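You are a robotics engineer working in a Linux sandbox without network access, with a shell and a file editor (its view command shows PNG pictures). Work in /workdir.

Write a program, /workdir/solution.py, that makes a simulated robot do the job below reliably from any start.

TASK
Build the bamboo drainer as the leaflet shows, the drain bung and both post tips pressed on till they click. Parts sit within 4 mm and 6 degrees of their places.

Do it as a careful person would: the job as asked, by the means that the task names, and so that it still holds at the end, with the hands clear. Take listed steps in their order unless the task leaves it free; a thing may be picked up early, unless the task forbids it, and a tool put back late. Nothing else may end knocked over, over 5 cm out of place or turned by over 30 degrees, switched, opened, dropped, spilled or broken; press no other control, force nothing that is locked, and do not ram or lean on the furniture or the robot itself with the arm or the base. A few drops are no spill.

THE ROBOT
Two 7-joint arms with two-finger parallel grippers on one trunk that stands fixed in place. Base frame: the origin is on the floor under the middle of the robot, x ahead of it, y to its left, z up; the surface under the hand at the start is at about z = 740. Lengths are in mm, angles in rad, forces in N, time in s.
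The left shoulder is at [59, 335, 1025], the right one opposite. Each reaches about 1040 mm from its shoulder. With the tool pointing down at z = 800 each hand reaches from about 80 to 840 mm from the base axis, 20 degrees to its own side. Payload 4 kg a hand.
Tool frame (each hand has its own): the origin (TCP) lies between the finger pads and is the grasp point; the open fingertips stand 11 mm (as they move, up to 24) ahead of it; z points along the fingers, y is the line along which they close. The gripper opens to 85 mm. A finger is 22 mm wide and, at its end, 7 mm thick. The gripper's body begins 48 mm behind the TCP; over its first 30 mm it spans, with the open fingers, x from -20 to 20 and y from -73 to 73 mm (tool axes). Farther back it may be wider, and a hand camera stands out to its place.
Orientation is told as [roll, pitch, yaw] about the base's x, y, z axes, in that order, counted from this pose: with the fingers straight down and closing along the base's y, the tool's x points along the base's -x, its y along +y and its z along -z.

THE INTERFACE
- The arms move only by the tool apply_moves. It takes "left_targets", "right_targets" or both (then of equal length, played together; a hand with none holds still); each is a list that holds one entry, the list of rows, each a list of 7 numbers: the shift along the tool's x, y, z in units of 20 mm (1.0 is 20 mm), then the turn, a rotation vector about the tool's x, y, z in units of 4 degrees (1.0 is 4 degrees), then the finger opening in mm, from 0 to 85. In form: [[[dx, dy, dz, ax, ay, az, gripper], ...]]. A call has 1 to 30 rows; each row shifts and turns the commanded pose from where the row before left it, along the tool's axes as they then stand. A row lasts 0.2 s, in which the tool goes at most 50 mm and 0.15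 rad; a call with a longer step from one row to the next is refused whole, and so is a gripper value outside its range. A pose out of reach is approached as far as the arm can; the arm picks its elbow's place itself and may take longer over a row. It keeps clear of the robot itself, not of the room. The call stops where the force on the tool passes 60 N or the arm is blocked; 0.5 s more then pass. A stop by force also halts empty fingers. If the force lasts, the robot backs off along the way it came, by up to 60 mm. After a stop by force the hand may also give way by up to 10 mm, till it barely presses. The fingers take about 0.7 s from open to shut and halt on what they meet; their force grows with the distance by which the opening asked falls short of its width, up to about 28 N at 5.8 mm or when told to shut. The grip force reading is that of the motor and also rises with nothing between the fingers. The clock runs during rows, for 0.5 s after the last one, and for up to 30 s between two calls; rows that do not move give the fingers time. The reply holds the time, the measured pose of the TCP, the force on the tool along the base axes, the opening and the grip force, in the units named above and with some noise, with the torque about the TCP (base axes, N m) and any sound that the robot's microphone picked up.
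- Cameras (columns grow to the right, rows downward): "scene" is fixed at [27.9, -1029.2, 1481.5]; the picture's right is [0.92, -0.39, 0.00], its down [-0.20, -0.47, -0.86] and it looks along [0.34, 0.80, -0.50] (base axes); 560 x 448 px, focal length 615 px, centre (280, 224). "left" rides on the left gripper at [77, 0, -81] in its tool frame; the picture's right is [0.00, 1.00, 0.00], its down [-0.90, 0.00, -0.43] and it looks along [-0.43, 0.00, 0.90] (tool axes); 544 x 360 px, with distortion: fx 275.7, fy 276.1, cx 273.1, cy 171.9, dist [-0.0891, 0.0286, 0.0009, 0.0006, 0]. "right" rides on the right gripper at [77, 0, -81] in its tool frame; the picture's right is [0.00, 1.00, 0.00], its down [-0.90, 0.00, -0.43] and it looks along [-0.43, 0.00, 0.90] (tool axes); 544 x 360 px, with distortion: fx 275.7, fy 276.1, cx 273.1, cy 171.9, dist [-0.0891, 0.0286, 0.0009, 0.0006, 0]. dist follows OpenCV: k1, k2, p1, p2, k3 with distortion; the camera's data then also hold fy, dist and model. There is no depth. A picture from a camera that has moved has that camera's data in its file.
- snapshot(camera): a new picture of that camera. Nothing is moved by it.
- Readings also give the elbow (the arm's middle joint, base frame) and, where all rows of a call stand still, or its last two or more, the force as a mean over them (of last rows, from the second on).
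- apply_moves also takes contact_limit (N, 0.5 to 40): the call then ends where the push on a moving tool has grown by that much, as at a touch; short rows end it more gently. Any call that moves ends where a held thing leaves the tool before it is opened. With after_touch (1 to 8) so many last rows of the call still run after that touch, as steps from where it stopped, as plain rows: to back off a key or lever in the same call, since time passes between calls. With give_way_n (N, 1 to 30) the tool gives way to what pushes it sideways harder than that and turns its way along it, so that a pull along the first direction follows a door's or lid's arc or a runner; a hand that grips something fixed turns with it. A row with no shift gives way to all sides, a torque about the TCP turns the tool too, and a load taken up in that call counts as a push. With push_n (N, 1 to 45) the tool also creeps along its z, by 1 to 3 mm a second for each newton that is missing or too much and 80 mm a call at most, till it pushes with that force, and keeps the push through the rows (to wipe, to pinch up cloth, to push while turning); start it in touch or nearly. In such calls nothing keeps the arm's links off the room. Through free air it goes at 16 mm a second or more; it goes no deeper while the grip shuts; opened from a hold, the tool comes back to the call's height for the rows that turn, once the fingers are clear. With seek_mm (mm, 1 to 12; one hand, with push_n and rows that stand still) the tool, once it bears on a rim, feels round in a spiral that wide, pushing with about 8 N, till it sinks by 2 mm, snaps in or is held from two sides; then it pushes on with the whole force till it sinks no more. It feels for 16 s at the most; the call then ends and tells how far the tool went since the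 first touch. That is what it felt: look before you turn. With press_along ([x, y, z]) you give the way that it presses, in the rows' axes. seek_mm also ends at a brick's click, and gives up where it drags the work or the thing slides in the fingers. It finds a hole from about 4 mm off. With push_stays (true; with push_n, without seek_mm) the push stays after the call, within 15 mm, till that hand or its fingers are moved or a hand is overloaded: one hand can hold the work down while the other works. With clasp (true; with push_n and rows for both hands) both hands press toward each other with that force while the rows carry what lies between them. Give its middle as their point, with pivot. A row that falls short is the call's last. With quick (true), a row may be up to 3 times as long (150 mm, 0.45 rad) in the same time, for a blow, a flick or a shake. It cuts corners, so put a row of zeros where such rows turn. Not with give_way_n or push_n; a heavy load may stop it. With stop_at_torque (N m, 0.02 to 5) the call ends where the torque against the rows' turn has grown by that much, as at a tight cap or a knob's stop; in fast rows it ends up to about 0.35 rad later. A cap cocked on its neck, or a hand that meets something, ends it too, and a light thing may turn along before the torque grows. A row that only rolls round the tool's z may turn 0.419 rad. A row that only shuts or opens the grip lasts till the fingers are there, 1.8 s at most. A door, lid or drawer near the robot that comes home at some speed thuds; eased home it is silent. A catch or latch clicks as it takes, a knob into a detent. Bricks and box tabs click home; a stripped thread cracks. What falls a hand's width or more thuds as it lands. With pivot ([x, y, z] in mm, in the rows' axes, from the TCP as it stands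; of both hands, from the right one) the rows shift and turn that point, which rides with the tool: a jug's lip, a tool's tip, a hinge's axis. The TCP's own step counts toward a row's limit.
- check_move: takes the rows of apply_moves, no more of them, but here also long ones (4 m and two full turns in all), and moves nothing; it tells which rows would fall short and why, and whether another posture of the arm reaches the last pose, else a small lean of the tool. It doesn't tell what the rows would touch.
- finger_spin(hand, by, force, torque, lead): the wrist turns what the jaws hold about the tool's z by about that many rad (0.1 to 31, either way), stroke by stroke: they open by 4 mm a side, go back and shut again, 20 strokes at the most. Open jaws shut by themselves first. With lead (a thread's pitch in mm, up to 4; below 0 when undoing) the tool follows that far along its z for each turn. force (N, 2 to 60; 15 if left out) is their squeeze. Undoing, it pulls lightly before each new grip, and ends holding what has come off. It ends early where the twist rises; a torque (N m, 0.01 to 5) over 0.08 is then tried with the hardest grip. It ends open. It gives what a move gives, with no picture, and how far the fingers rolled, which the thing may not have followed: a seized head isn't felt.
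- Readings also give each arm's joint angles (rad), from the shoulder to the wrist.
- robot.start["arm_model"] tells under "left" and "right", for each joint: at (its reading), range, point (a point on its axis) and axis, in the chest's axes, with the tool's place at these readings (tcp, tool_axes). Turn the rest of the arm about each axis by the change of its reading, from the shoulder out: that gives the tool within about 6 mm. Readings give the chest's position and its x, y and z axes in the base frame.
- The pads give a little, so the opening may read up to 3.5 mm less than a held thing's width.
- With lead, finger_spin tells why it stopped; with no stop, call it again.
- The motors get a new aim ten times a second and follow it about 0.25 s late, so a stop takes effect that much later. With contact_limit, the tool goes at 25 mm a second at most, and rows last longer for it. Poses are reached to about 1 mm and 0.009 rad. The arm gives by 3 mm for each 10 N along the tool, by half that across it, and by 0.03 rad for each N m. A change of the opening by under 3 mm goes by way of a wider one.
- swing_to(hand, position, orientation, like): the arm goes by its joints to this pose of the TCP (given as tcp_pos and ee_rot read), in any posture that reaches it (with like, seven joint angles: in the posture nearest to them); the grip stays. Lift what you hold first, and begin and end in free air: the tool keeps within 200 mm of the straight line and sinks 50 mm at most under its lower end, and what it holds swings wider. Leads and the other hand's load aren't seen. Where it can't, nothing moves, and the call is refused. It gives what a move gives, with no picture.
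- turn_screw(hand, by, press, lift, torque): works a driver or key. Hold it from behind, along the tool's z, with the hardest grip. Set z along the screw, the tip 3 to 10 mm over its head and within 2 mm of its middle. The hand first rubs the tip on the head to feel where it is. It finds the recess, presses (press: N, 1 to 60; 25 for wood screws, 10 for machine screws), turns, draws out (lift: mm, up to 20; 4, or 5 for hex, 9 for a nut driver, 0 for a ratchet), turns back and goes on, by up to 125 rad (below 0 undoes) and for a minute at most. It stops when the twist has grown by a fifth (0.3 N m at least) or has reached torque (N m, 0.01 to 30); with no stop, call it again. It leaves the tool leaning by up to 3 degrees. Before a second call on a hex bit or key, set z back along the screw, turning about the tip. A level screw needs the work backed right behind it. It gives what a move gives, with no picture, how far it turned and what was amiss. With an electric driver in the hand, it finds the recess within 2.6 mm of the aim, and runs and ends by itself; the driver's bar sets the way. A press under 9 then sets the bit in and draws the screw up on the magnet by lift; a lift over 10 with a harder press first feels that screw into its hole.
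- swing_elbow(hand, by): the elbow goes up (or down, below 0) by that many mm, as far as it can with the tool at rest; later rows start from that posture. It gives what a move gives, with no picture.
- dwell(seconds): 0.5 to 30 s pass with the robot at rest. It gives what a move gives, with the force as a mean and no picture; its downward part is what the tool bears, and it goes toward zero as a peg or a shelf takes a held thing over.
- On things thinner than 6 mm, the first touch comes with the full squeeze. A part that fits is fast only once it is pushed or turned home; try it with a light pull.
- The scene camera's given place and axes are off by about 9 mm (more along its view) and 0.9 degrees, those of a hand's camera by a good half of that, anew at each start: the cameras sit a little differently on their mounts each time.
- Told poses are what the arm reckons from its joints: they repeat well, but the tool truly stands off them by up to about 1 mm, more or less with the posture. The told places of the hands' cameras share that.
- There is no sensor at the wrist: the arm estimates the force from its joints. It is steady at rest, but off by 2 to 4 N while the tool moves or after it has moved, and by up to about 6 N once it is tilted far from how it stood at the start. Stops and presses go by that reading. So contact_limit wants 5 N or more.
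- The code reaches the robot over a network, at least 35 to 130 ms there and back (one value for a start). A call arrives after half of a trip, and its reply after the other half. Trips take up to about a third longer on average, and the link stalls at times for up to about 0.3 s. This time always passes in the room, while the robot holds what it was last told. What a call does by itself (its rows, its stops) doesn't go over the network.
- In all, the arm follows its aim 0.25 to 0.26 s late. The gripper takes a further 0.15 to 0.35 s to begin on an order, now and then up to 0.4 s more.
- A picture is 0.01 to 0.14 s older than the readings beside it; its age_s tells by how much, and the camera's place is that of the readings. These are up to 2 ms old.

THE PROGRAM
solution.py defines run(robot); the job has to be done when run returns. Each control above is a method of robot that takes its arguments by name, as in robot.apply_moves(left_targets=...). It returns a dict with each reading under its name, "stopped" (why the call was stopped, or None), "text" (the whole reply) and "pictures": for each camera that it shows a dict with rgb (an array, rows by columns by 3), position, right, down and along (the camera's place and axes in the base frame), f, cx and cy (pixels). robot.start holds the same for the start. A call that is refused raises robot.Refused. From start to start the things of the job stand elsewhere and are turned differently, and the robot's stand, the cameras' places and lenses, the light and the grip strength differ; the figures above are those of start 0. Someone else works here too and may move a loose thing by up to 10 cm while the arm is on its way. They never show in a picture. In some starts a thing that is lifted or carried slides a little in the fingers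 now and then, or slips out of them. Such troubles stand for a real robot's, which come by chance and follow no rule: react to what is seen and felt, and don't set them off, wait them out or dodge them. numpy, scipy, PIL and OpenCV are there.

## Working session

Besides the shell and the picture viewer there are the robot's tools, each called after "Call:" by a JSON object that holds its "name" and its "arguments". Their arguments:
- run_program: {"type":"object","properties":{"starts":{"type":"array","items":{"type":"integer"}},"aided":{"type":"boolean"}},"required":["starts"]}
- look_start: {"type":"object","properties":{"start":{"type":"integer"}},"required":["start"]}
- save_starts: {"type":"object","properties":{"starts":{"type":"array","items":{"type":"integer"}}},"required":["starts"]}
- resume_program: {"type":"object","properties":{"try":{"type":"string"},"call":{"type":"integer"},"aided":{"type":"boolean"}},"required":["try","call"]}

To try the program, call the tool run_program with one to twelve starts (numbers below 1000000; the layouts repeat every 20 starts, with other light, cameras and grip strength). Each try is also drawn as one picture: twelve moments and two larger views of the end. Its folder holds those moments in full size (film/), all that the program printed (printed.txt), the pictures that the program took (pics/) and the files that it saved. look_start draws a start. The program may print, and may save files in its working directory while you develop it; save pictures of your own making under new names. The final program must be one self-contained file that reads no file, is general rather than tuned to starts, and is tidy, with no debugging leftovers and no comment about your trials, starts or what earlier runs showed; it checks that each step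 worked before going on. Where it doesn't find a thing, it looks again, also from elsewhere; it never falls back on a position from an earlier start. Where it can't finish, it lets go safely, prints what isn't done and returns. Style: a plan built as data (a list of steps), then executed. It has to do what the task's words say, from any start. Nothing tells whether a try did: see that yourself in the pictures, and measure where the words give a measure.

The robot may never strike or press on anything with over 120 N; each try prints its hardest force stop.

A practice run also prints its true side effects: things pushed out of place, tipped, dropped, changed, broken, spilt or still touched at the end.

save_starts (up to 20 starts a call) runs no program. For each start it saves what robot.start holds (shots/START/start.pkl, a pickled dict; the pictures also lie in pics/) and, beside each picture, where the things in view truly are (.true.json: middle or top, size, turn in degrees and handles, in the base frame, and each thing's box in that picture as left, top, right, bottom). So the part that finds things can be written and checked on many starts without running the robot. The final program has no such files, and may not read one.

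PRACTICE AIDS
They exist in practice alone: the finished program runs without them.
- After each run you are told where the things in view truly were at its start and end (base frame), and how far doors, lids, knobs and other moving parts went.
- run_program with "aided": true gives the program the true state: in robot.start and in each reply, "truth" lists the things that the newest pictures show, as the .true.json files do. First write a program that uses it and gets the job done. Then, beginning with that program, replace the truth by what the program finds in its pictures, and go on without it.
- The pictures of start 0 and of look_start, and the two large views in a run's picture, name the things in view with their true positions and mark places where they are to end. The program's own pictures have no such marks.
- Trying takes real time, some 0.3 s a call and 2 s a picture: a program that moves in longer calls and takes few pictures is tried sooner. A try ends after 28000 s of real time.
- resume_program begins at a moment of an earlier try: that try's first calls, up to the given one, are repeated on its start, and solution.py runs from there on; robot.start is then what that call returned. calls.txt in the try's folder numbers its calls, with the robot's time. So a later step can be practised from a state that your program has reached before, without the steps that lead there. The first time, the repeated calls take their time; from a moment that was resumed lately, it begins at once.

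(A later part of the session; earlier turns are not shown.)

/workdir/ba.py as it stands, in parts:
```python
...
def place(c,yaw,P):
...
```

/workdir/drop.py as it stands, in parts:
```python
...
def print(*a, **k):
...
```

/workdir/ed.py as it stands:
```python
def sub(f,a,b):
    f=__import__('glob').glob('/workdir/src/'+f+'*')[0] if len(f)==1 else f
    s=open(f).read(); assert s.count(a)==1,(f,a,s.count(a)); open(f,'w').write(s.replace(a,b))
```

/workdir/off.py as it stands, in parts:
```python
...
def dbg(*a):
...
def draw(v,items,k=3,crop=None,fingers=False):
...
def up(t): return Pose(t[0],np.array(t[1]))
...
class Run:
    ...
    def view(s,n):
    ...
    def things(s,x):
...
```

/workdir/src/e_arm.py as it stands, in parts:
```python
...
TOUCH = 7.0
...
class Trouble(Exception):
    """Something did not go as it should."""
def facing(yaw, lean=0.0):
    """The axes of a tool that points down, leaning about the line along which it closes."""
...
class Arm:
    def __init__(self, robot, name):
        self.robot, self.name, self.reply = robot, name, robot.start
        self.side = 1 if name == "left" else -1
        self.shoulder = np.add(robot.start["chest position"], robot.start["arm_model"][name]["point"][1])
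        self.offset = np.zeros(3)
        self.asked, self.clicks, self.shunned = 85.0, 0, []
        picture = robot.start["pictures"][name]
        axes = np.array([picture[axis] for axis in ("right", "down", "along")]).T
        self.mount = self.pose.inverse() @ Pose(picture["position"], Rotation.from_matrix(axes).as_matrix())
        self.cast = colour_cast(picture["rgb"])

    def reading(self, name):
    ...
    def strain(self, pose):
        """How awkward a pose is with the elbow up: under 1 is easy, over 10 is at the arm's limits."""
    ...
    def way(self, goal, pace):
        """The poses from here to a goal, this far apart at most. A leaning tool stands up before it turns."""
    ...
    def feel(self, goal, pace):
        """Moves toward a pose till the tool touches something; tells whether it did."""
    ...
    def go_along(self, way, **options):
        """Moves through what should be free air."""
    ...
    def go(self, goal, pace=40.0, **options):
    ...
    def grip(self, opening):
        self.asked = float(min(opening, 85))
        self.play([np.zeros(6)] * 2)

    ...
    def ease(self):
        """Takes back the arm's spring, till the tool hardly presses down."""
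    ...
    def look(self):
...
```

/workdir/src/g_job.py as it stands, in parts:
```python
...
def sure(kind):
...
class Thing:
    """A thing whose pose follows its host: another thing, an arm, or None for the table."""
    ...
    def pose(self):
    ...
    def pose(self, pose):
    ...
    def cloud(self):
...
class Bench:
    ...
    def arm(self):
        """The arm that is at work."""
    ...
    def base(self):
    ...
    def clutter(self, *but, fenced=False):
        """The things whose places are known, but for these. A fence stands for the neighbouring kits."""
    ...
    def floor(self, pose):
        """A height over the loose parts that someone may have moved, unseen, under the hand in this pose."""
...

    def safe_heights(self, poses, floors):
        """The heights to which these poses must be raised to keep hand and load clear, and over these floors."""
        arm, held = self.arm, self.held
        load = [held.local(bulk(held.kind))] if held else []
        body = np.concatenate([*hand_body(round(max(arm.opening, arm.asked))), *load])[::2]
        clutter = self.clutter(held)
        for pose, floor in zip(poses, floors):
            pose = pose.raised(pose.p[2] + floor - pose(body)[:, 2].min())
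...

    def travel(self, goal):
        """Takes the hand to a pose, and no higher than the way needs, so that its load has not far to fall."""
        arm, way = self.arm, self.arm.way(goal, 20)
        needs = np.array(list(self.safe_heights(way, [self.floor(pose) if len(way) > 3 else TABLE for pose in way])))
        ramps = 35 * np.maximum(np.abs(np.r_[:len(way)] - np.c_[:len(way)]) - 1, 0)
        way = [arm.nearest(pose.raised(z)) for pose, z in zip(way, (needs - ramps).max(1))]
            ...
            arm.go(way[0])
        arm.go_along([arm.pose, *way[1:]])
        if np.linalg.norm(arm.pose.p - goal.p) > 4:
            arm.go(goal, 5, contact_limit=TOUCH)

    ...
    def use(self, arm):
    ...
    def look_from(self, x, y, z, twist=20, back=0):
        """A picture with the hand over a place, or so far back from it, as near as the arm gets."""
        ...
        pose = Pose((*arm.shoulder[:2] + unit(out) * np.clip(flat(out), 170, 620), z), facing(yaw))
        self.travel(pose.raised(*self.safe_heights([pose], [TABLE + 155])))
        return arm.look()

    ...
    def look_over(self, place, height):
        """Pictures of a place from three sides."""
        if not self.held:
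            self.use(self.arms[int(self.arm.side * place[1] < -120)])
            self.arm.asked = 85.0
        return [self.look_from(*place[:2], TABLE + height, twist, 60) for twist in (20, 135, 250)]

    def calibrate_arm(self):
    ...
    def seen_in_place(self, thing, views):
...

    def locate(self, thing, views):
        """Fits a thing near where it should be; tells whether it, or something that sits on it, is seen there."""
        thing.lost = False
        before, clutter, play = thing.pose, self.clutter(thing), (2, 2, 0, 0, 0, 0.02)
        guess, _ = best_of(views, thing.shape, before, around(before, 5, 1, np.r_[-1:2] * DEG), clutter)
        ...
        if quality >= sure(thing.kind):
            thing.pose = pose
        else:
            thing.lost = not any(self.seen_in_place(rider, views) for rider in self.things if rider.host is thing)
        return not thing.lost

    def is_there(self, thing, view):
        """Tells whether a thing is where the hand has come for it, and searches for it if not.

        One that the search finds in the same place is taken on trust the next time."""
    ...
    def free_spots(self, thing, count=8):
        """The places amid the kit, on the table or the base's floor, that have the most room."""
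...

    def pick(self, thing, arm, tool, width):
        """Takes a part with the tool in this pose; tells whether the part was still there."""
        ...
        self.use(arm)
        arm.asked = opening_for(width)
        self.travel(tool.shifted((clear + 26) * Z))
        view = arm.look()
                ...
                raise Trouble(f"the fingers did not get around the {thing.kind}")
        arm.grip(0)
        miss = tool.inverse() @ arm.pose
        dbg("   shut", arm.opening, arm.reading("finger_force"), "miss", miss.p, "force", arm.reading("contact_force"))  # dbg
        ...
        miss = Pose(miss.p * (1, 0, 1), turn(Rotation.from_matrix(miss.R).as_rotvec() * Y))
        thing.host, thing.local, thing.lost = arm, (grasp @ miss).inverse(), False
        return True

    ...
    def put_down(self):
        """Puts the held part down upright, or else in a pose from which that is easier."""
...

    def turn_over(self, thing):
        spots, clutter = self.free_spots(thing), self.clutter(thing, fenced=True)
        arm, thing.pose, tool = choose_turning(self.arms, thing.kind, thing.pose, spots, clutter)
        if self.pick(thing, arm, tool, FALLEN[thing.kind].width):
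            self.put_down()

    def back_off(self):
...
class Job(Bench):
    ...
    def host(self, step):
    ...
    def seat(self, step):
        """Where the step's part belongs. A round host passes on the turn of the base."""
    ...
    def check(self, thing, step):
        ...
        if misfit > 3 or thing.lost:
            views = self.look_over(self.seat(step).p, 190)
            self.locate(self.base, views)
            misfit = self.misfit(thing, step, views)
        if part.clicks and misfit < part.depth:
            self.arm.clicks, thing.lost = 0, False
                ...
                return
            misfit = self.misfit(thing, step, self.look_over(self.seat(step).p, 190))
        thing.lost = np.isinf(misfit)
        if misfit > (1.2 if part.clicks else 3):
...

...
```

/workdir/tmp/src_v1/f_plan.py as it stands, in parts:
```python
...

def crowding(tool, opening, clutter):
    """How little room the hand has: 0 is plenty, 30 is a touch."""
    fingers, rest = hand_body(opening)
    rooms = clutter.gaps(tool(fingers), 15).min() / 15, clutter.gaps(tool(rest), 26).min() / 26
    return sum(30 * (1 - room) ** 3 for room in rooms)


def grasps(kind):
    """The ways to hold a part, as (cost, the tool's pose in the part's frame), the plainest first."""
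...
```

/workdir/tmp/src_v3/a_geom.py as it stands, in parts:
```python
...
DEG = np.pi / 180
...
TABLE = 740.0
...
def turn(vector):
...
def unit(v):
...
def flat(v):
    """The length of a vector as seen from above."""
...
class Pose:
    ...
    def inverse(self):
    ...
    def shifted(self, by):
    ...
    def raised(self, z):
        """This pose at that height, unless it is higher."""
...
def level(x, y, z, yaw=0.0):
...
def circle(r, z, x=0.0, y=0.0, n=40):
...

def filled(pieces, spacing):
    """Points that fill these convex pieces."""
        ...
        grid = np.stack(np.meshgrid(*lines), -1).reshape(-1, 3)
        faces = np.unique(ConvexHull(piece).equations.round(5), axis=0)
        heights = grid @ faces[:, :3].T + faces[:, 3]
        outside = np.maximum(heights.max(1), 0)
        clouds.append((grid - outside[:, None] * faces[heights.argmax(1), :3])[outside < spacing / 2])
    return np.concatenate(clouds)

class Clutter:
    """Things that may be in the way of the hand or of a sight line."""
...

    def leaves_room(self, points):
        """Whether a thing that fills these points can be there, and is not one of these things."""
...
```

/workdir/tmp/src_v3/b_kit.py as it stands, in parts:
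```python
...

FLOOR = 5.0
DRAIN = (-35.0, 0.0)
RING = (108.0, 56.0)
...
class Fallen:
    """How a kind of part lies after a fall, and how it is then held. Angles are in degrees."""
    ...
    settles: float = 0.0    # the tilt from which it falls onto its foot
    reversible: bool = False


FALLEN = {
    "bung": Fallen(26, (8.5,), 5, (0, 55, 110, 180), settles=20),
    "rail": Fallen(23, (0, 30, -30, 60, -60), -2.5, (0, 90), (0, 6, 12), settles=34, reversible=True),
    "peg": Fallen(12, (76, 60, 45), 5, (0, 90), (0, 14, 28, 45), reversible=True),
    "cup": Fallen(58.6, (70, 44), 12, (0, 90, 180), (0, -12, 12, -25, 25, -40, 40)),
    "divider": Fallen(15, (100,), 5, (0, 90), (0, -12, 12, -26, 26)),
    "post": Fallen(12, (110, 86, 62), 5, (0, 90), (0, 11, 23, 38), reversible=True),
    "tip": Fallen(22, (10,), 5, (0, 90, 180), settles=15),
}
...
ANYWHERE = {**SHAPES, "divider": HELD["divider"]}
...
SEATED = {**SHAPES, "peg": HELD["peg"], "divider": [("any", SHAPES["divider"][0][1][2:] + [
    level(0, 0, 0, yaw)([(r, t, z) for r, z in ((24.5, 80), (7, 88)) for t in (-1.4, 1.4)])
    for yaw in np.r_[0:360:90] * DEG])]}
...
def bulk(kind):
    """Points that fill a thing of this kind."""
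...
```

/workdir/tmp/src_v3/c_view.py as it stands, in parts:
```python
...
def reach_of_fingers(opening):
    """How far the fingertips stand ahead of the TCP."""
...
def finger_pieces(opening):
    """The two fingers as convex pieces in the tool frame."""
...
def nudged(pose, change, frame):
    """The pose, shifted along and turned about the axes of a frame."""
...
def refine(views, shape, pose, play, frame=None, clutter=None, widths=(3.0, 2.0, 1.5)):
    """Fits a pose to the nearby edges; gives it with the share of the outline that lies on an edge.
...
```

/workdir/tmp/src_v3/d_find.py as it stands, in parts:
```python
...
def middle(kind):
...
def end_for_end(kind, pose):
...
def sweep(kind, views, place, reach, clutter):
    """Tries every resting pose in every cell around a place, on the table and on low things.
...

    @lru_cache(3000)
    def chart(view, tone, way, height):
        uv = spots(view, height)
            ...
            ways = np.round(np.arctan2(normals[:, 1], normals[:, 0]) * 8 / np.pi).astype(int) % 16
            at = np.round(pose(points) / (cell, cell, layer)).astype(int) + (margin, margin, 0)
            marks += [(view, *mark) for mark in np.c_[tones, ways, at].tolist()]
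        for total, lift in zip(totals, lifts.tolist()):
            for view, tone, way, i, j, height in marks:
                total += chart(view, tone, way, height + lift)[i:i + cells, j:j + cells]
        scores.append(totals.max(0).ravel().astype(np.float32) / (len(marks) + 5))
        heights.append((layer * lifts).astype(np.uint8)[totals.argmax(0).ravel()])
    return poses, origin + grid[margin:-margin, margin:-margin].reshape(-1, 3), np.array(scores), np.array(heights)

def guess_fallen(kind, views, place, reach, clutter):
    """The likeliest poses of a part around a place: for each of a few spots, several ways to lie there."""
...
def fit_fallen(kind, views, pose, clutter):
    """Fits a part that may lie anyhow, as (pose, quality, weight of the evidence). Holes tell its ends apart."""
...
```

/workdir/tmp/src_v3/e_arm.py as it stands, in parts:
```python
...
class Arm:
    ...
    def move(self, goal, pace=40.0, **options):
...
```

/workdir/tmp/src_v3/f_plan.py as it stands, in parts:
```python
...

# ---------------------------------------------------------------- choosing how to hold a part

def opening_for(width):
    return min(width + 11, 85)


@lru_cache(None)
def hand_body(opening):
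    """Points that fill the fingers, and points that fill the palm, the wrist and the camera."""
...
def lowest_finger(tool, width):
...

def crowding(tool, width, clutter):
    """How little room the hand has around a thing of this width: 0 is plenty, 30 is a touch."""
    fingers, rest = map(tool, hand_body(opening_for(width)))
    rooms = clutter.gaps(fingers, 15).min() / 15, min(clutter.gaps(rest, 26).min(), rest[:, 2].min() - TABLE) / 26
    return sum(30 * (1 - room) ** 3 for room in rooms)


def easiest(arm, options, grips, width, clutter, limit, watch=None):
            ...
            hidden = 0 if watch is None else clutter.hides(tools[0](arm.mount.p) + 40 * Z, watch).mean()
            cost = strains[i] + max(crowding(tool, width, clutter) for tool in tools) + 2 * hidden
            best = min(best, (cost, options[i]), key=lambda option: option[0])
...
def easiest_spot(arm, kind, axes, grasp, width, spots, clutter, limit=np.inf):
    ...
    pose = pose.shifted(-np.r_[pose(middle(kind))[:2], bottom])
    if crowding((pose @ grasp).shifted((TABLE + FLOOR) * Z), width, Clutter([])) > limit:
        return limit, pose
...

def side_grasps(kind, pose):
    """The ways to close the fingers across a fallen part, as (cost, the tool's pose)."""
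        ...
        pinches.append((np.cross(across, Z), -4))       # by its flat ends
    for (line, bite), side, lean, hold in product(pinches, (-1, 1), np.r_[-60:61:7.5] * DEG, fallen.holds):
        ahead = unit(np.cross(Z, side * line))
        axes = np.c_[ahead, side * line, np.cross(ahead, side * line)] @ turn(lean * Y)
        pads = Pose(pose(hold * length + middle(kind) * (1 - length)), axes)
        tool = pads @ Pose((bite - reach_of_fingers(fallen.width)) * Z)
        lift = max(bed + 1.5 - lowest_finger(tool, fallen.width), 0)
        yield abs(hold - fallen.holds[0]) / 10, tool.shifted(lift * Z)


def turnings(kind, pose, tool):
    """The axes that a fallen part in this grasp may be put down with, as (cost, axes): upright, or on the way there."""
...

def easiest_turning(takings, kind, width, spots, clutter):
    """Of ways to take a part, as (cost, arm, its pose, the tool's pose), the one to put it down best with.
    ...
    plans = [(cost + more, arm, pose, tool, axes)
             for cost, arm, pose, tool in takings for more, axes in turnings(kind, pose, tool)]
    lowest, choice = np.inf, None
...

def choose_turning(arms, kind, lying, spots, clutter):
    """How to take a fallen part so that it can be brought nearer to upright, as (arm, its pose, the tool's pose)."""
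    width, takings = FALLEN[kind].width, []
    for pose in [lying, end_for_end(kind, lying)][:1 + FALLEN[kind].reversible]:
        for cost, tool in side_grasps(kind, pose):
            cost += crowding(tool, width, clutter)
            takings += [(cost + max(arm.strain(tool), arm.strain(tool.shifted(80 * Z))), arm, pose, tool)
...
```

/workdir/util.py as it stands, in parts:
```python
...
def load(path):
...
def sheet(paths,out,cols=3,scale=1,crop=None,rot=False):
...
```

View /workdir/tmp/a.png

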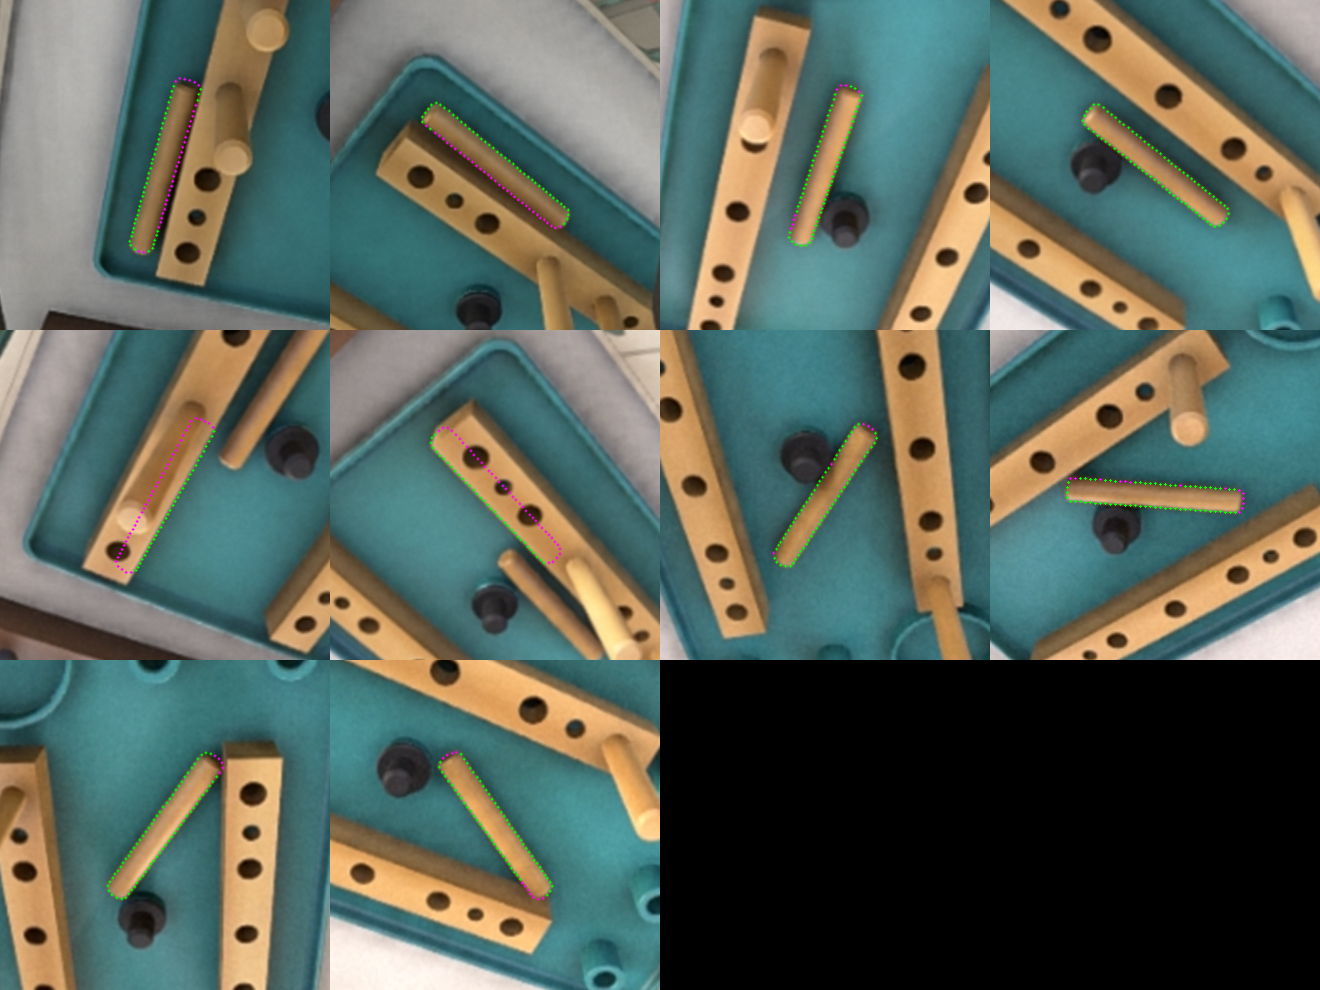

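```bash
cd /workdir && cat > q.py <<'E'
from ed import sub
sub('a','''def filled(pieces, spacing):''','''def faces_of(piece):
    """The outward normals of a convex piece's faces, and their offsets."""
    faces = np.unique(ConvexHull(piece).equations.round(5), axis=0)
    return faces[:, :3], faces[:, 3]


def filled(pieces, spacing):''')
sub('a','''        faces = np.unique(ConvexHull(piece).equations.round(5), axis=0)
        heights = grid @ faces[:, :3].T + faces[:, 3]
        outside = np.maximum(heights.max(1), 0)
        clouds.append((grid - outside[:, None] * faces[heights.argmax(1), :3])[outside < spacing / 2])
''','''        normals, offsets = faces_of(piece)
        heights = grid @ normals.T + offsets
        outside = np.maximum(heights.max(1), 0)
        clouds.append((grid - outside[:, None] * normals[heights.argmax(1)])[outside < spacing / 2])
''')
sub('a','''    def leaves_room(self, points):''','''    def near(self, points, limit):
        """Those points of the things that are the nearest to one of these, within a limit."""
        gaps, which = self.tree.query(points, 3, distance_upper_bound=limit)
        return self.tree.data[np.unique(which[gaps < limit])]

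    def leaves_room(self, points):''')
sub('b','''    reversible: bool = False
''','''    reversible: bool = False
    rolls: tuple = (0,)     # how far the hand may lean to either side of it
    slack: float = SLACK
''')
sub('b','''FLOOR = 5.0
''','''SLACK = 11.0        # how much wider than a part the fingers open for it
FLOOR = 5.0
''')
sub('b','''Fallen(12, (76, 60, 45), 5, (0, 90), (0, 14, 28, 45), reversible=True)''','''Fallen(12, (76, 83, 60, 45), 5, (0, 90), (0, 14, 28, 45), **ROD)''')
sub('b','''Fallen(12, (110, 86, 62), 5, (0, 90), (0, 11, 23, 38), reversible=True)''','''Fallen(12, (110, 118, 94, 78, 62), 5, (0, 90), (0, 11, 23, 38), **ROD)''')
sub('b','''FALLEN = {''','''ROD = {"reversible": True, "rolls": (0, -10, 10, -20, 20), "slack": 4.0}
FALLEN = {''')
sub('f','''def opening_for(width):
    return min(width + 11, 85)
''','''def opening_for(width, slack=SLACK):
    return min(width + slack, 85)


@lru_cache(None)
def finger_faces(opening):
    return [faces_of(piece) for piece in finger_pieces(opening)]
''')
sub('f','''def crowding(tool, width, clutter):
    """How little room the hand has around a thing of this width: 0 is plenty, 30 is a touch."""
    fingers, rest = map(tool, hand_body(opening_for(width)))
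    rooms = clutter.gaps(fingers, 15).min() / 15, min(clutter.gaps(rest, 26).min(), rest[:, 2].min() - TABLE) / 26
    return sum(30 * (1 - room) ** 3 for room in rooms)
''','''def crowding(tool, opening, clutter):
    """How little room the hand has: 0 is plenty, 30 is next to none, and from JAMMED on it does not fit."""
    fingers, rest = map(tool, hand_body(opening))
    near = tool.inverse()(clutter.near(fingers, 15))
    gap = min((near @ normals.T + offsets).max(1).min(initial=13) for normals, offsets in finger_faces(opening))
    rooms = gap / 13, min(clutter.gaps(rest, 26).min(), rest[:, 2].min() - TABLE) / 26
    return sum(30 * (1 - room) ** 3 for room in rooms) + (JAMMED - 30) * (gap < 0)
''')
sub('f','''# ---------------------------------------------------------------- choosing how to hold a part

''','''# ---------------------------------------------------------------- choosing how to hold a part

JAMMED = 60


''')
sub('f','max(crowding(tool, width, clutter) for tool in tools)','max(crowding(tool, opening_for(width), clutter) for tool in tools)')
sub('f','(TABLE + FLOOR) * Z), width, Clutter([]))','(TABLE + FLOOR) * Z), opening_for(width), Clutter([]))')
sub('f','cost += crowding(tool, width, clutter)','cost += crowding(tool, opening_for(width, FALLEN[kind].slack), clutter)')
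sub('f','''    for (line, bite), side, lean, hold in product(pinches, (-1, 1), np.r_[-60:61:7.5] * DEG, fallen.holds):
        ahead = unit(np.cross(Z, side * line))
        axes = np.c_[ahead, side * line, np.cross(ahead, side * line)] @ turn(lean * Y)
        pads = Pose(pose(hold * length + middle(kind) * (1 - length)), axes)
        tool = pads @ Pose((bite - reach_of_fingers(fallen.width)) * Z)
        lift = max(bed + 1.5 - lowest_finger(tool, fallen.width), 0)
        yield abs(hold - fallen.holds[0]) / 10, tool.shifted(lift * Z)
''','''    for (line, bite), side, roll in product(pinches, (-1, 1), fallen.rolls):
        ahead = unit(np.cross(Z, side * line))
        axes = np.c_[ahead, side * line, np.cross(ahead, side * line)] @ turn(roll * DEG * X)
        for lean, hold in product(np.r_[-60:61:7.5] * DEG, fallen.holds):
            pads = Pose(pose(hold * length + middle(kind) * (1 - length)), axes @ turn(lean * Y))
            tool = pads @ Pose((bite - reach_of_fingers(fallen.width)) * Z)
            lift = max(bed + 1.5 - lowest_finger(tool, fallen.width), 0)
            yield abs(hold - fallen.holds[0]) / 10 + abs(roll) / 3, tool.shifted(lift * axes[:, 2] / axes[2, 2])
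''')
sub('g','def pick(self, thing, arm, tool, width):','def pick(self, thing, arm, tool, width, slack=SLACK):')
sub('g','arm.asked = opening_for(width)\n','arm.asked = opening_for(width, slack)\n')
sub('g','self.pick(thing, arm, tool, FALLEN[thing.kind].width)','self.pick(thing, arm, tool, FALLEN[thing.kind].width, FALLEN[thing.kind].slack)')
# search
sub('d','''
    @lru_cache(3000)''','''    taken = lru_cache(None)(lambda height: clutter.gaps(origin + grid + height * layer * Z, 3.0) < 3.0)
    core = bulk(kind)[np.linspace(0, len(bulk(kind)) - 1, 14).astype(int)]

    def indices(points):
        return np.round(points / (cell, cell, layer)).astype(int) + (margin, margin, 0)

    @lru_cache(3000)''')
sub('d','''            at = np.round(pose(points) / (cell, cell, layer)).astype(int) + (margin, margin, 0)
            marks += [(view, *mark) for mark in np.c_[tones, ways, at].tolist()]
''','''            marks += [(view, *mark) for mark in np.c_[tones, ways, indices(pose(points))].tolist()]
''')
sub('d','''                total += chart(view, tone, way, height + lift)[i:i + cells, j:j + cells]
''','''                total += chart(view, tone, way, height + lift)[i:i + cells, j:j + cells]
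            overlap = [taken(height + lift)[i:i + cells, j:j + cells] for i, j, height in indices(pose(core)).tolist()]
            total[np.mean(overlap, 0) > 0.5] = 0
''')
sub('g','''        return [self.look_from(*place[:2], TABLE + height, twist, 60) for twist in (20, 135, 250)]
''','''        views = [self.look_from(*place[:2], TABLE + height, twist, 60) for twist in (20, 135, 250)]
        if flat(place - self.base.pose.p) < 160:
            self.refit(self.base, views)
        return views
''')
sub('g','''        """Pictures of a place from three sides."""''','''        """Pictures of a place from three sides. They also tell whether the base was nudged."""''')
sub('g','''    def locate(self, thing, views):
        """Fits a thing near where it should be; tells whether it, or something that sits on it, is seen there."""
        thing.lost = False
        before,''','''    def refit(self, thing, views):
        """Fits a thing near where it should be; tells whether it is seen there."""
        before,''')
sub('g','''            thing.pose = pose
        else:
            thing.lost = not any(''','''            thing.pose = pose
        return quality >= sure(thing.kind)

    def locate(self, thing, views):
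        """Tells whether a thing, or something that sits on it, is seen where it should be; it is lost if not."""
        thing.lost = False
        if not self.refit(thing, views):
            thing.lost = not any(''')
sub('g','''            views = self.look_over(self.seat(step).p, 190)
            self.locate(self.base, views)
            misfit = self.misfit(thing, step, views)
''','''            misfit = self.misfit(thing, step, self.look_over(self.seat(step).p, 190))
''')
E
python q.py; python t_low.py '022_start2[0-8]' | cut -c1-420; time python t_find3.py 023_start13 peg 550 150 165 364; python t_find3.py 022_start30 peg 470 -11 165 279;  python t_find3.py 023_start2 peg 582 30 165 186
```

```text
022_start20 2 s bunR:aaaaaaa755555555 raiR:ccccc95555555 raiR:ccccccccc9555 pegL:555555555555555566 pegL:5555555555555566 pegL:555555555555566 pegL:55555555555566 pegL:5555555555566 pegL:55555555555555566 pegL:5555555555555566 pegL:5555555555555566 pegL:55555555555566 pegL:555555555566 cupR:55555555 divR:555566778899abcccc c4 posL:5555557bbba6555555566 posL:555555555555557bbbccccb7 tipR:57aefffffff c5 tipR:55689abcef
022_start21 2 s bunR:cccccccccccaaa7555 raiR:ccccccccccaaa raiR:5555555555 pegL:555555555555566 pegL:55555555555566 pegL:5555555555566 pegL:6addda655566 pegL:5555555566 pegL:5555555555555566 pegL:555555555555566 pegL:5555555555566 pegL:555555555566 pegL:55555555566 cupR:cccccc divR:556788ccccc c4 posL:557bbbbbb755555566 posL:5555555555556abcccca7 tipR:55689abcefff c5 tipR:556789acdefff c5
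022_start22 1 s bunR:cccccccccccccc95555 raiR:59ccccccccc955 raiR:5559cccccccc9 pegL:55555555555566 pegL:555555555566 pegL:55555555566 pegL:55555555566 pegL:555555566 pegL:55555555555566 pegL:555555555566 pegL:555555555566 pegL:5555555566 pegL:555555566 cupR:cccccccccc divR:55678bcccc c4 posL:557bbbbbbbbba65566 posL:555558bbbb75557bccca7 tipR:556789acdefff c5 tipR:556789abcdefff c5
022_start23 2 s bunR:cccc955555555555 raiR:555555555555 raiR:5555555555 pegL:5555555555555566 pegL:555555555555566 pegL:adeeed96555566 pegL:5555555555566 pegL:555888755566 pegL:5555555555555566 pegL:5555555555555566 pegL:55555555555566 pegL:5555555555566 pegL:5555555555566 cupR:555555555 divR:555667889accccc c4 posL:555555555555555566 posL:5555556aabbbbbbcccca7 tipR:56789bdefff c5 tipR:5679adffff c5
022_start24 2 s bunR:ccccccccc955555 raiL:55555555555555 raiL:bbbbbbbbbbb85 pegL:5555555555566 pegL:555555555566 pegL:55555555566 pegL:55555555566 pegL:55555566 pegL:5555555555566 pegL:55555555555566 pegL:555555555566 pegL:5555555566 pegL:55555555566 cupR:cccccccc divR:558cccccc c4 posL:55556abbbbbbba6566 posL:55557bbbbbbb756abbb76 tipL:6adffffffff c6 tipR:55689abcefff c6
022_start25 3 s bunR:9cccccc955555555 raiR:55555555555 raiR:555555555 pegL:55555555555555566 pegL:5555555555555566 pegL:7beeeb755555566 pegL:55555555555566 pegL:555555555566 pegL:55555555555555566 pegL:5555555555555566 pegL:555555555555566 pegL:55555555555566 pegL:5555555555566 cupR:ccccccccccc divR:558cccccc c4 posL:5555555555555555566 posL:55555555556abbbbccccb7 tipR:59cefffffff c5 tipR:55689abcefff c5
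022_start26 2 s bunR:cccccccccccc955555 raiR:555555555555 raiR:59ccccc955 pegL:55555555555566 pegL:5555555555566 pegL:555555555566 pegL:57777555566 pegL:555555566 pegL:55555555555566 pegL:5555555555566 pegL:555555555566 pegL:55555555566 pegL:5555555566 cupR:ccc95555 divR:5556789bbbcc c4 posL:558bbbbbb855555566 posL:5555555555557bbcccca7 tipR:56789bdefff c5 tipR:5679adffff c6
022_start27 2 s bunR:ccccccccccc9555555 raiR:cccccc955555 raiR:ccccccccc9 pegR:8888555555555566 pegR:5555555555555566 pegR:beffffc8555566 pegL:57beeeeda65566 pegL:5555555555566 pegL:555555555555555566 pegL:5555555555555566 pegR:55555555555555566 pegL:55555555555566 pegL:55555555555566 cupR:5555555 divR:555667889accccc c4 posR:55555555555555566 posL:555557bbbbbbbbbccca7 tipR:55689abcdfff c5 tipR:5567889abcdefff c5
022_start28 2 s bunR:ccccccccccccc955555 raiL:cccccc9555555 raiL:5555555555 pegL:55555555555555555 pegL:555555555555555 pegL:555555555555555 pegL:57777555555555 pegL:5555555555555 pegL:555555555555555 pegL:55555555555555 pegL:55555555555555 pegL:555555555555 pegL:555555555555 cupR:cccccccc9 divR:5556789bbbcc c4 posL:55555555555555555555 posL:55555558bbbbbbbbccccb7 tipL:57aefffffff c6 tipL:556789acdefff c6
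364 9s ([518.0, 165.0, 752.0], 90, 0.97, 0) ([536.0, 242.0, 757.0], 90, 0.65, 1)
279 8s ([475.0, -61.0, 744.0], 86, 1.0, 0) ([471.0, -73.0, 749.0], 90, 1.0, 0) ([581.0, -76.0, 750.0], 89, 0.98, 0)
186 9s ([572.0, 3.0, 747.0], 89, 1.0, 0) ([597.0, 0.0, 750.0], 89, 0.86, 1) ([696.0, -95.0, 762.0], 79, 0.61, 0)
real	0m9.681s
user	0m9.806s
sys	0m0.352s
```

```bash
cd /workdir && W=200 ./lg 023_start13 340 372 'travel\|checkp'; cat > q.py <<'E'
from off import *
r=Run('023_start13'); n=364
vs=[r.view(m) for m in [m for m in sorted(r.files) if m<=n][-3:]]
x=[x for x in r.notes if x['n']<=n][-1]; T=r.things(x)
print([(t.kind,t.pose.p.round()) for t,l in zip(T,x['state']['lost']) if l])
rail=[t for t in T if t.kind=='rail']; rail=max(rail,key=lambda t:t.pose.p[0])
print([ (rail.pose.inverse()@t.pose).p.round() for t in T if t.host is rail])
cl=Clutter([t.cloud for t in T if not(t.host is rail and abs(t.local.p[0])<50)])
p=rail.pose@Pose((-40,0,0))
print(fit_fallen('peg',vs,p,cl)[1:], refine(vs,SEATED['peg'],p,(1,1,1,.02,.02,0),clutter=cl)[1])
poses,cells,sc,h=sweep('peg',vs,rail.pose.p,165,cl)
i=np.linalg.norm((cells-p.p)[:,:2],axis=1)<5; print(sc[0,i].max(), sc.max())
for g in guess_fallen('peg',vs,rail.pose.p,165,cl): print([(rail.pose.inverse()(q(middle('peg'))).round(),round(q.tilt/DEG)) for q in g[:2]])
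sheet([draw(v,[(ANYWHERE['peg'],p)],2,330) for v in vs],'tmp/a.png',3)
E
python q.py
```

```text
341 shut 11.9 43.2 miss [-0.67 0.53 -0.26] force [-2.4 -2.5 2.9]
345 held peg q 0.8 d [-0.33 -0.04 -0.23] [-0.06 -0.18 0.04] at [541.2 144.6 794.9]
345 locate rail q 0.97 d [8.11 1.94 0.] [0. 0. -0.7] at [549.6 146. 745.6]
346 DROP peg [-36. 65. 37.]
347 TROUBLE dropped
349 sits peg q 0.76 d [0.33 -0.3 -0.05] [-0.89 -0.02 0.01] at [550. 145.7 745.5]
356 locate base q 0.9 d [8.63 1.85 0.] [0. 0. -0.69] at [497.1 108.2 740.]
356 sits peg q 0.42 d [-0.66 0.81 -1.26] [-0.23 -0.25 -0.] at [558.1 147.9 744.3]
356 TROUBLE the peg does not sit in its place
358 SEARCH peg [559.06 146.82 745.52]
364 found peg (([518., 165., 751.]), 89, 1.0) (([535., 243., 755.]), 88, 0.7) (([543., 97., 751.]), 69, 0.36)
370 fallen peg q 0.86 d [-0. -0. 0.] [0. 0. 0.] at [539.3 151.2 753.7]
370 found peg (([539., 151., 754.]), 90, 0.86)
370 turning peg right 39.38 [538. 172. 774.] [0. 30. -87.] [293. -25. 809.] [0. -60. -237.]
[('peg', array([559., 147., 746.]))]
[array([80., -0., -1.]), array([ 0.,  0., -0.])]
(np.float32(0.13600916), np.float64(-44.54312348365784)) 0.38602539896965027
9.555555 42.41379
[(array([ 28., -44.,   0.]), 90), (array([ 29., -41.,  11.]), 104)]
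[(array([-51., -18.,  12.]), 90), (array([-51., -18.,  11.]), 104)]
[(array([-46., -18.,  12.]), 90), (array([-31., -19.,  11.]), 104)]
[(array([-28., -19.,  12.]), 90), (array([-28., -19.,  11.]), 104)]
[(array([ 14., -18.,  12.]), 90), (array([  9., -18.,  11.]), 104)]
[(array([ 52., -17.,  12.]), 90), (array([ 57., -17.,  11.]), 104)]
```

View /workdir/tmp/a.png

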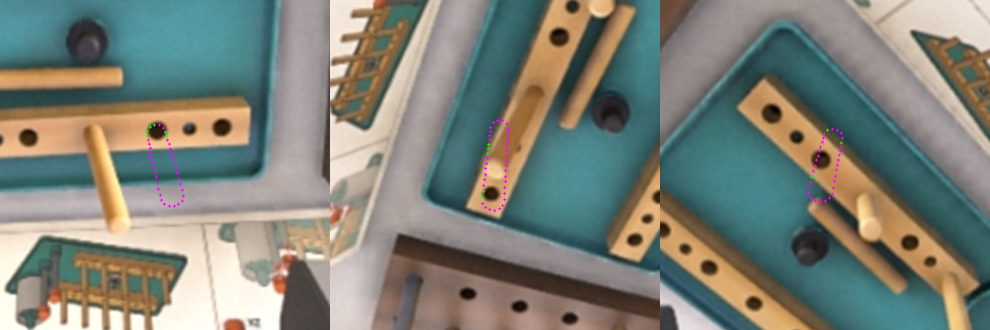

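```bash
cd /workdir && cp tmp/src_v3/d_find.py src/d_find.py && cat > q.py <<'E'
from ed import sub
sub('g','''            thing.pose = pose
        return quality >= sure(thing.kind)''','''            thing.move(pose @ before.inverse())
        return quality >= sure(thing.kind)''')
sub('g','''    def hand_to(self, host):''','''    def move(self, change):
        """Changes its pose, together with that of what it sits in."""
        if self.host:
            self.host.move(change)
        else:
            self.local = change @ self.local

    def hand_to(self, host):''')
E
python q.py
cat > t_lie.py <<'E'
"""t_lie.py: best taking cost for a peg lying along the rails"""
from off import *
import off,sys
off.dbg=lambda *a:None
r=Run('022_start22'); cps=sorted(r.cps)
for k in (5,11):
  st=r.cps[cps[k]]; T=[Thing(k,up(p)) for k,p,h in st['things']]
  for t,(k,p,h) in zip(T,st['things']): t.host=None if h is None else T[h]
  cl=Clutter([t.cloud for t in T]); B=[t for t in T if t.kind=='rail' and t.local.p[1]>0][0].pose@Pose((35,-55,-5))
  for u in (-125,-40):
    out=[]
    for v in (-89,-82,-74,-37,-32,-28,-24,-19,19,24,28,32,37,74,82,89,107,115):
        lying=B@Pose((u,v,11),turn(np.pi/2*Y)); t0=time.time()
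        c,tool=min(((c+crowding(t,16,cl),t) for p in (lying,end_for_end('peg',lying)) for c,t in side_grasps('peg',p)),key=lambda x:x[0])
        out.append('%d:%d'%(v,c))
    print(u,*out,'%.1fs'%(time.time()-t0))
E
python t_lie.py
```

```text
-125 -89:71 -82:74 -74:81 -37:82 -32:74 -28:27 -24:15 -19:8 19:8 24:16 28:30 32:75 37:82 74:85 82:83 89:75 107:15 115:23 5.4s
-40 -89:74 -82:74 -74:80 -37:83 -32:76 -28:29 -24:21 -19:10 19:9 24:21 28:33 32:80 37:82 74:84 82:83 89:77 107:24 115:25 5.0s
-125 -89:71 -82:76 -74:82 -37:83 -32:75 -28:34 -24:20 -19:9 19:9 24:20 28:33 32:79 37:83 74:92 82:82 89:79 107:16 115:24 4.4s
-40 -89:72 -82:76 -74:78 -37:82 -32:78 -28:28 -24:20 -19:10 19:11 24:23 28:33 32:80 37:84 74:84 82:78 89:79 107:21 115:26 4.1s
```

```bash
cd /workdir && cat > q.py <<'E'
from ed import sub
s=open('src/f_plan.py').read()
a=s.index('def side_grasps'); b=s.index('def turnings')
s=s[:a]+'''def side_grasps(kind, pose, leans):
    """The ways to close the fingers across a fallen part, as (cost, the tool's pose)."""
    fallen, bed = FALLEN[kind], max(pose(bulk(kind))[:, 2].min(), TABLE)
    length, across = Z, unit(np.cross(Z, pose.R[:, 2]))
    if kind == "rail":
        length, across = X, min(pose.R.T[1:], key=lambda axis: abs(axis[2]))
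    lines = circle(1, 0, n=8)[:4] if pose.tilt > 165 * DEG else [across]
    pinches = list(product([0], lines, [fallen.bite], fallen.rolls, leans))
    if kind == "tip" and abs(pose.R[2, 2]) < 0.2:
        pinches += product([0], [np.cross(across, Z)], [-4], [0], leans)        # by its flat ends
    if kind in ("peg", "post"):
        pinches.append((15, across, -2, 0, 0))      # by its back, over the base's rim
    for (cost, line, bite, roll, lean), side, hold in product(pinches, (-1, 1), fallen.holds):
        ahead = unit(np.cross(Z, side * line))
        axes = np.c_[ahead, side * line, np.cross(ahead, side * line)] @ turn(roll * DEG * X)
        pads = Pose(pose(hold * length + middle(kind) * (1 - length)), axes @ turn(lean * Y))
        tool = pads @ Pose((bite - reach_of_fingers(fallen.width)) * Z)
        lift = max(bed + 1.5 - lowest_finger(tool, fallen.width), 0)
        yield cost + abs(hold - fallen.holds[0]) / 10 + abs(roll) / 3, tool.shifted(lift * axes[:, 2] / axes[2, 2])


def takings(arms, kind, lying, clutter, leans=np.r_[-60:61:7.5] * DEG):
    """The ways to take a fallen part, as (cost, arm, its pose, the tool's pose), the easiest first."""
    fallen, found = FALLEN[kind], []
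    for pose in [lying, end_for_end(kind, lying)][:1 + fallen.reversible]:
        for cost, tool in side_grasps(kind, pose, leans):
            cost += crowding(tool, opening_for(fallen.width, fallen.slack), clutter)
            found += [(cost + max(arm.strain(tool), arm.strain(tool.shifted(80 * Z))), arm, pose, tool) for arm in arms]
    return sorted(found, key=lambda taking: taking[0])


def pushes(arms, kind, lying, clutter):
    """The ways to push a lying part by one end, as (cost, arm, the shut tool's pose at that end, shift).

    The cost includes that of taking the part from where it gets to."""
    fallen = FALLEN[kind]
    core = bulk(kind)[::5] * (1 - 10 / fallen.width * (X + Y))
    for pose, far, aside in product((lying, end_for_end(kind, lying)), (28, 55, 90), np.r_[-16.5:17:5.5]):
        heading = np.arctan2(pose.R[1, 2], pose.R[0, 2])
        end = level(*pose.p + (fallen.width / 2 + 1 - fallen.bite) * Z, heading)
        shift = end.R @ (far, aside, 0)
        if clutter.gaps(pose(core) + np.linspace(shift / 4, shift, 4)[:, None], 2.5).min() == 2.5:
            taking = takings(arms, kind, lying.shifted(shift), clutter, [0])[0][0]
            for offset, side, lean in product((0, -8, 8), (-1, 1), np.r_[-15:16:15] * DEG):
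                tool = end @ Pose((-7, offset, 0), facing(side * np.pi / 2, lean)) @ Pose(-reach_of_fingers(0) * Z)
                stops = [tool.shifted(by) for by in (-RUN_UP * unit(shift), shift / 2, shift)]
                cost = taking + far / 20 + max(crowding(stop, 0, clutter) for stop in stops) ** 2 / JAMMED
                yield from ((cost + max(map(arm.strain, stops)), arm, tool, shift) for arm in arms)


'''+s[b:s.index('\n\ndef choose_turning')]
s=s.replace('JAMMED = 60\n','JAMMED = 60\nRUN_UP = 12\n').replace('def easiest_turning(takings,','def easiest_turning(ways,').replace('tool in takings for more','tool in ways for more')
open('src/f_plan.py','w').write(s)
sub('g','''    def turn_over(self, thing):
        spots, clutter = self.free_spots(thing), self.clutter(thing, fenced=True)
        arm, thing.pose, tool = choose_turning(self.arms, thing.kind, thing.pose, spots, clutter)
        if self.pick(thing, arm, tool, FALLEN[thing.kind].width, FALLEN[thing.kind].slack):
            self.put_down()
''','''    def push(self, thing, arm, tool, shift):
        """Pushes a part along with the shut fingers, which touch it in this pose."""
        back = -RUN_UP * unit(shift)
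        start = self.reach_for(thing, arm, tool.shifted(back), 0.0)
        if start:
            arm.feel(start.shifted(shift - back), 3)
            dbg("   pushed", arm.pose.p - start.p, arm.reading("contact_force"))  # dbg
            thing.pose = thing.pose.shifted(arm.pose.p + back - start.p)
            arm.go(arm.pose.shifted(back / 2 + 30 * Z), 5)

    def turn_over(self, thing):
        """Brings a fallen part nearer to upright, or first pushes it to where the fingers have room."""
        fallen, clutter = FALLEN[thing.kind], self.clutter(thing, fenced=True)
        ways = takings(self.arms, thing.kind, thing.pose, clutter)
        if ways[0][0] > 25 and fallen.pushable and abs(thing.pose.tilt / DEG - 90) < 20:
            cost, *push = min([(np.inf,), *pushes(self.arms, thing.kind, thing.pose, clutter)], key=lambda way: way[0])
            dbg("  push", ways[0][0], cost, *push[2:])  # dbg
            if cost + 10 < ways[0][0]:
                self.push(thing, *push)
                return
        arm, thing.pose, tool, _ = easiest_turning(ways, thing.kind, fallen.width, self.free_spots(thing), clutter)
        if self.pick(thing, arm, tool, fallen.width, fallen.slack):
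            self.put_down()
''')
s=open('src/g_job.py').read()
a=s.index('    def pick('); b=s.index('        arm.grip(0)\n        miss')
s=s[:a]+'''    def reach_for(self, thing, arm, tool, opening):
        """Brings the tool to this pose at a part, as a close look corrects it; gives it, or None if the part is gone."""
        grasp = thing.pose.inverse() @ tool
        clear = thing.cloud[:, 2].max() - tool(np.concatenate(finger_pieces(opening)))[:, 2].min()
        self.use(arm)
        arm.asked = opening
        self.travel(tool.shifted((clear + 27) * Z))
        view = arm.look()
        if not self.is_there(thing, view):
            return None
        self.just_seen = [other for other in self.loose if self.seen_in_place(other, [view])]
        tool, thing.lost = thing.pose @ grasp, True     # till the fingers have it, they may push it away
        arm.go(tool.shifted((clear + 4) * Z), 5, contact_limit=TOUCH)
        if arm.feel(tool, 5):
            arm.ease()
            if np.linalg.norm(arm.pose.p - tool.p) > 6:
                arm.shunned.append(tool)
                raise Trouble(f"the fingers did not get down to the {thing.kind}")
        return tool

    def pick(self, thing, arm, tool, width, slack=SLACK):
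        """Takes a part with the tool in this pose; tells whether the part was still there."""
        tool = self.reach_for(thing, arm, tool, opening_for(width, slack))
        if not tool:
            return False
'''+s[b:]
s=s.replace('thing.host, thing.local, thing.lost = arm, (grasp @ miss).inverse(), False','thing.host, thing.local, thing.lost = arm, (tool @ miss).inverse() @ thing.pose, False')
open('src/g_job.py','w').write(s)
sub('b','''    reversible: bool = False
''','''    reversible: bool = False
    pushable: bool = False
''')
sub('b','"reversible": True, "rolls"','"reversible": True, "pushable": True, "rolls"')
sub('b','25, -40, 40)),','25, -40, 40), pushable=True),')
sub('b','(0, 90, 180), settles=15)','(0, 90, 180), settles=15, pushable=True)')
E
python q.py
cat > t_lie.py <<'E'
"""t_lie.py: best taking cost for a peg lying along the rails"""
from off import *
import off,sys
off.dbg=lambda *a:None
class Rb: start=pickle.load(open('shots/0/start.pkl','rb'))
job=Job(Rb); r=Run('022_start22'); cps=sorted(r.cps)
for k,kind,cases in ((5,'peg',[(-125,v,11) for v in (-89,-74,-37,37,74,82,89)]),(11,'peg',[(-40,v,11) for v in (-82,-37,32,37,74,107)]),(13,'cup',[(0,123,29),(80,123,29),(-100,123,29)]),(15,'post',[(-100,37,11),(-100,-80,11)]),(17,'tip',[(50,124,11),(0,80,16),(0,-32,16)])):
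  st=r.cps[cps[k]]; T=[Thing(k,up(p)) for k,p,h in st['things']]
  for t,(k,p,h) in zip(T,st['things']): t.host=None if h is None else T[h]
  for t in T:
    if t.kind=='rail': t.local=Pose((-35,55*np.sign(t.local.p[1]),5))
  cl=Clutter([t.cloud for t in T]); B=T[0].pose
  for at in cases:
        lying=B@Pose(at,turn(np.pi/2*Y)); t0=time.time()
        c=takings(job.arms,kind,lying,cl)[0][0]; t1=time.time()
        p=min([(np.inf,0,Pose(),Z),*pushes(job.arms,kind,lying,cl)],key=lambda w:w[0])
        print(kind,at,round(c),'push %.0f'%p[0],(B.R.T@p[3]).round(),'%.1fs %.1fs'%(t1-t0,time.time()-t1))
E
python t_lie.py
```

```text
peg (-125, -89, 11) 41 push 52 [28.  0.  0.] 4.0s 4.8s
peg (-125, -74, 11) 86 push 50 [ 28. -16.   0.] 4.2s 5.2s
peg (-125, -37, 11) 83 push 29 [55. 17.  0.] 5.4s 5.9s
peg (-125, 37, 11) 83 push 29 [ 55. -16.   0.] 4.6s 5.6s
peg (-125, 74, 11) 86 push 51 [55. 17.  0.] 5.1s 7.2s
peg (-125, 82, 11) 83 push 95 [28.  6.  0.] 6.2s 6.3s
peg (-125, 89, 11) 41 push 55 [55.  0.  0.] 5.0s 6.4s
peg (-40, -82, 11) 87 push 48 [90. -5.  0.] 3.6s 5.8s
peg (-40, -37, 11) 85 push 20 [90.  0.  0.] 3.9s 6.9s
peg (-40, 32, 11) 87 push 16 [-55. -17.   0.] 3.9s 7.8s
peg (-40, 37, 11) 86 push 32 [-55. -17.   0.] 4.0s 6.2s
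peg (-40, 74, 11) 87 push 109 [28.  0.  0.] 4.3s 7.3s
peg (-40, 107, 11) 29 push 16 [90. 17.  0.] 4.4s 10.9s
cup (0, 123, 29) 16 push 21 [28. -0.  0.] 0.2s 3.7s
cup (80, 123, 29) 27 push 21 [-55.  -0.   0.] 0.2s 2.8s
cup (-100, 123, 29) 69 push 26 [-28.   5.   0.] 0.2s 3.5s
post (-100, 37, 11) 105 push 81 [ 55. -11.   0.] 4.9s 5.5s
post (-100, -80, 11) 81 push 46 [90. -6.  0.] 4.4s 4.8s
tip (50, 124, 11) 2 push 10 [-28.  -6.   0.] 0.2s 6.0s
tip (0, 80, 16) 12 push 28 [-28.   5.   0.] 0.2s 1.8s
tip (0, -32, 16) 17 push 25 [-90.  16.   0.] 0.2s 2.3s
```

```bash
cd /workdir && cat > q.py <<'E'
from ed import sub
sub('g','''    def safe_heights(self, poses, floors):''','''    def safe_heights(self, poses, floors, opening):''')
sub('g','round(max(arm.opening, arm.asked))','round(max(arm.opening, opening))')
sub('g','''    def travel(self, goal):
        """Takes the hand to a pose, and no higher than the way needs, so that its load has not far to fall."""
        arm, way = self.arm, self.arm.way(goal, 20)
        needs = np.array(list(self.safe_heights(way, [self.floor(pose) if len(way) > 3 else TABLE for pose in way])))
''','''    def travel(self, goal, opening=None):
        """Takes the hand to a pose, and no higher than the way needs, so that its load has not far to fall."""
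        arm, way = self.arm, self.arm.way(goal, 20)
        opening = arm.asked if opening is None or self.held else opening
        floors = [self.floor(pose) if len(way) > 3 else TABLE for pose in way]
        needs = np.array(list(self.safe_heights(way, floors, opening)))
''')
sub('g','''        arm.go_along([arm.pose, *way[1:]])
''','''        arm.asked = opening
        arm.go_along([arm.pose, *way[1:]])
''')
sub('g','self.travel(pose.raised(*self.safe_heights([pose], [TABLE + 155])))','self.travel(pose.raised(*self.safe_heights([pose], [TABLE + 155], WIDE_OPEN)), WIDE_OPEN)')
sub('g','''            self.arm.asked = 85.0
''','')
sub('g','''        arm.asked = opening
        self.travel(tool.shifted((clear + 27) * Z))
''','''        self.travel(tool.shifted((clear + 27) * Z), opening)
''')
sub('b','SLACK = 11.0 ','WIDE_OPEN = 85.0\nSLACK = 11.0 ')
sub('e','self.asked, self.clicks, self.shunned = 85.0, 0, []','self.asked, self.clicks, self.shunned = WIDE_OPEN, 0, []')
sub('e','float(min(opening, 85))','float(min(opening, WIDE_OPEN))')
sub('f','min(width + slack, 85)','min(width + slack, WIDE_OPEN)')
E
python q.py; W=150 ./lg 023_start2 176 180 ; python - <<'E'
import pickle
N=pickle.load(open('/workdir/runs/023_start2/notes.pkl','rb'))
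x=[x for x in N['notes'] if x['n']<=179][-1]; print(x['n'],x['what'],x['state']['built'],[(i,t[0],t[2]) for i,(t,l) in enumerate(zip(x['state']['things'],x['state']['lost'])) if l])
E
python build.py resume=023_start2:179 only='peg 4 of the cup' calls=300
```

```text
176 travel z [190. 190. 190. 190. 190. 190. 190. 190. 190. 190. 190. 190. 190. 190. 190. 190.] j [0.33 0.92 -0.65 0.95 0.5 1.42 0.46]
178 locate base q 0.86 d [0.24 1.69 0.] [0. 0. 0.17] at [526. -40.4 740.]
178 sits peg q 0.23 d [0.68 -0.62 2.36] [-0.18 0. 0.03] at [579.4 37.9 747.6]
178 TROUBLE the peg does not sit in its place
180 SEARCH peg [578.94 37.51 844.8]
180 travel z [202. 204. 206. 208. 211. 213. 215. 217. 219. 221. 223. 226. 228. 230. 232. 234. 236. 239. 241. 243. 245. 247. 249. 251. 254. 256. 258. 2
178 sits {'drain bung': 21, 'cup-side rail': 16, 'other rail': 15, 'peg 1 of the cup-side rail': 2, 'peg 2 of the cup-side rail': 4, 'peg 3 of the cup-side rail': 6} [(3, 'peg', 16)]
1905 lines
```

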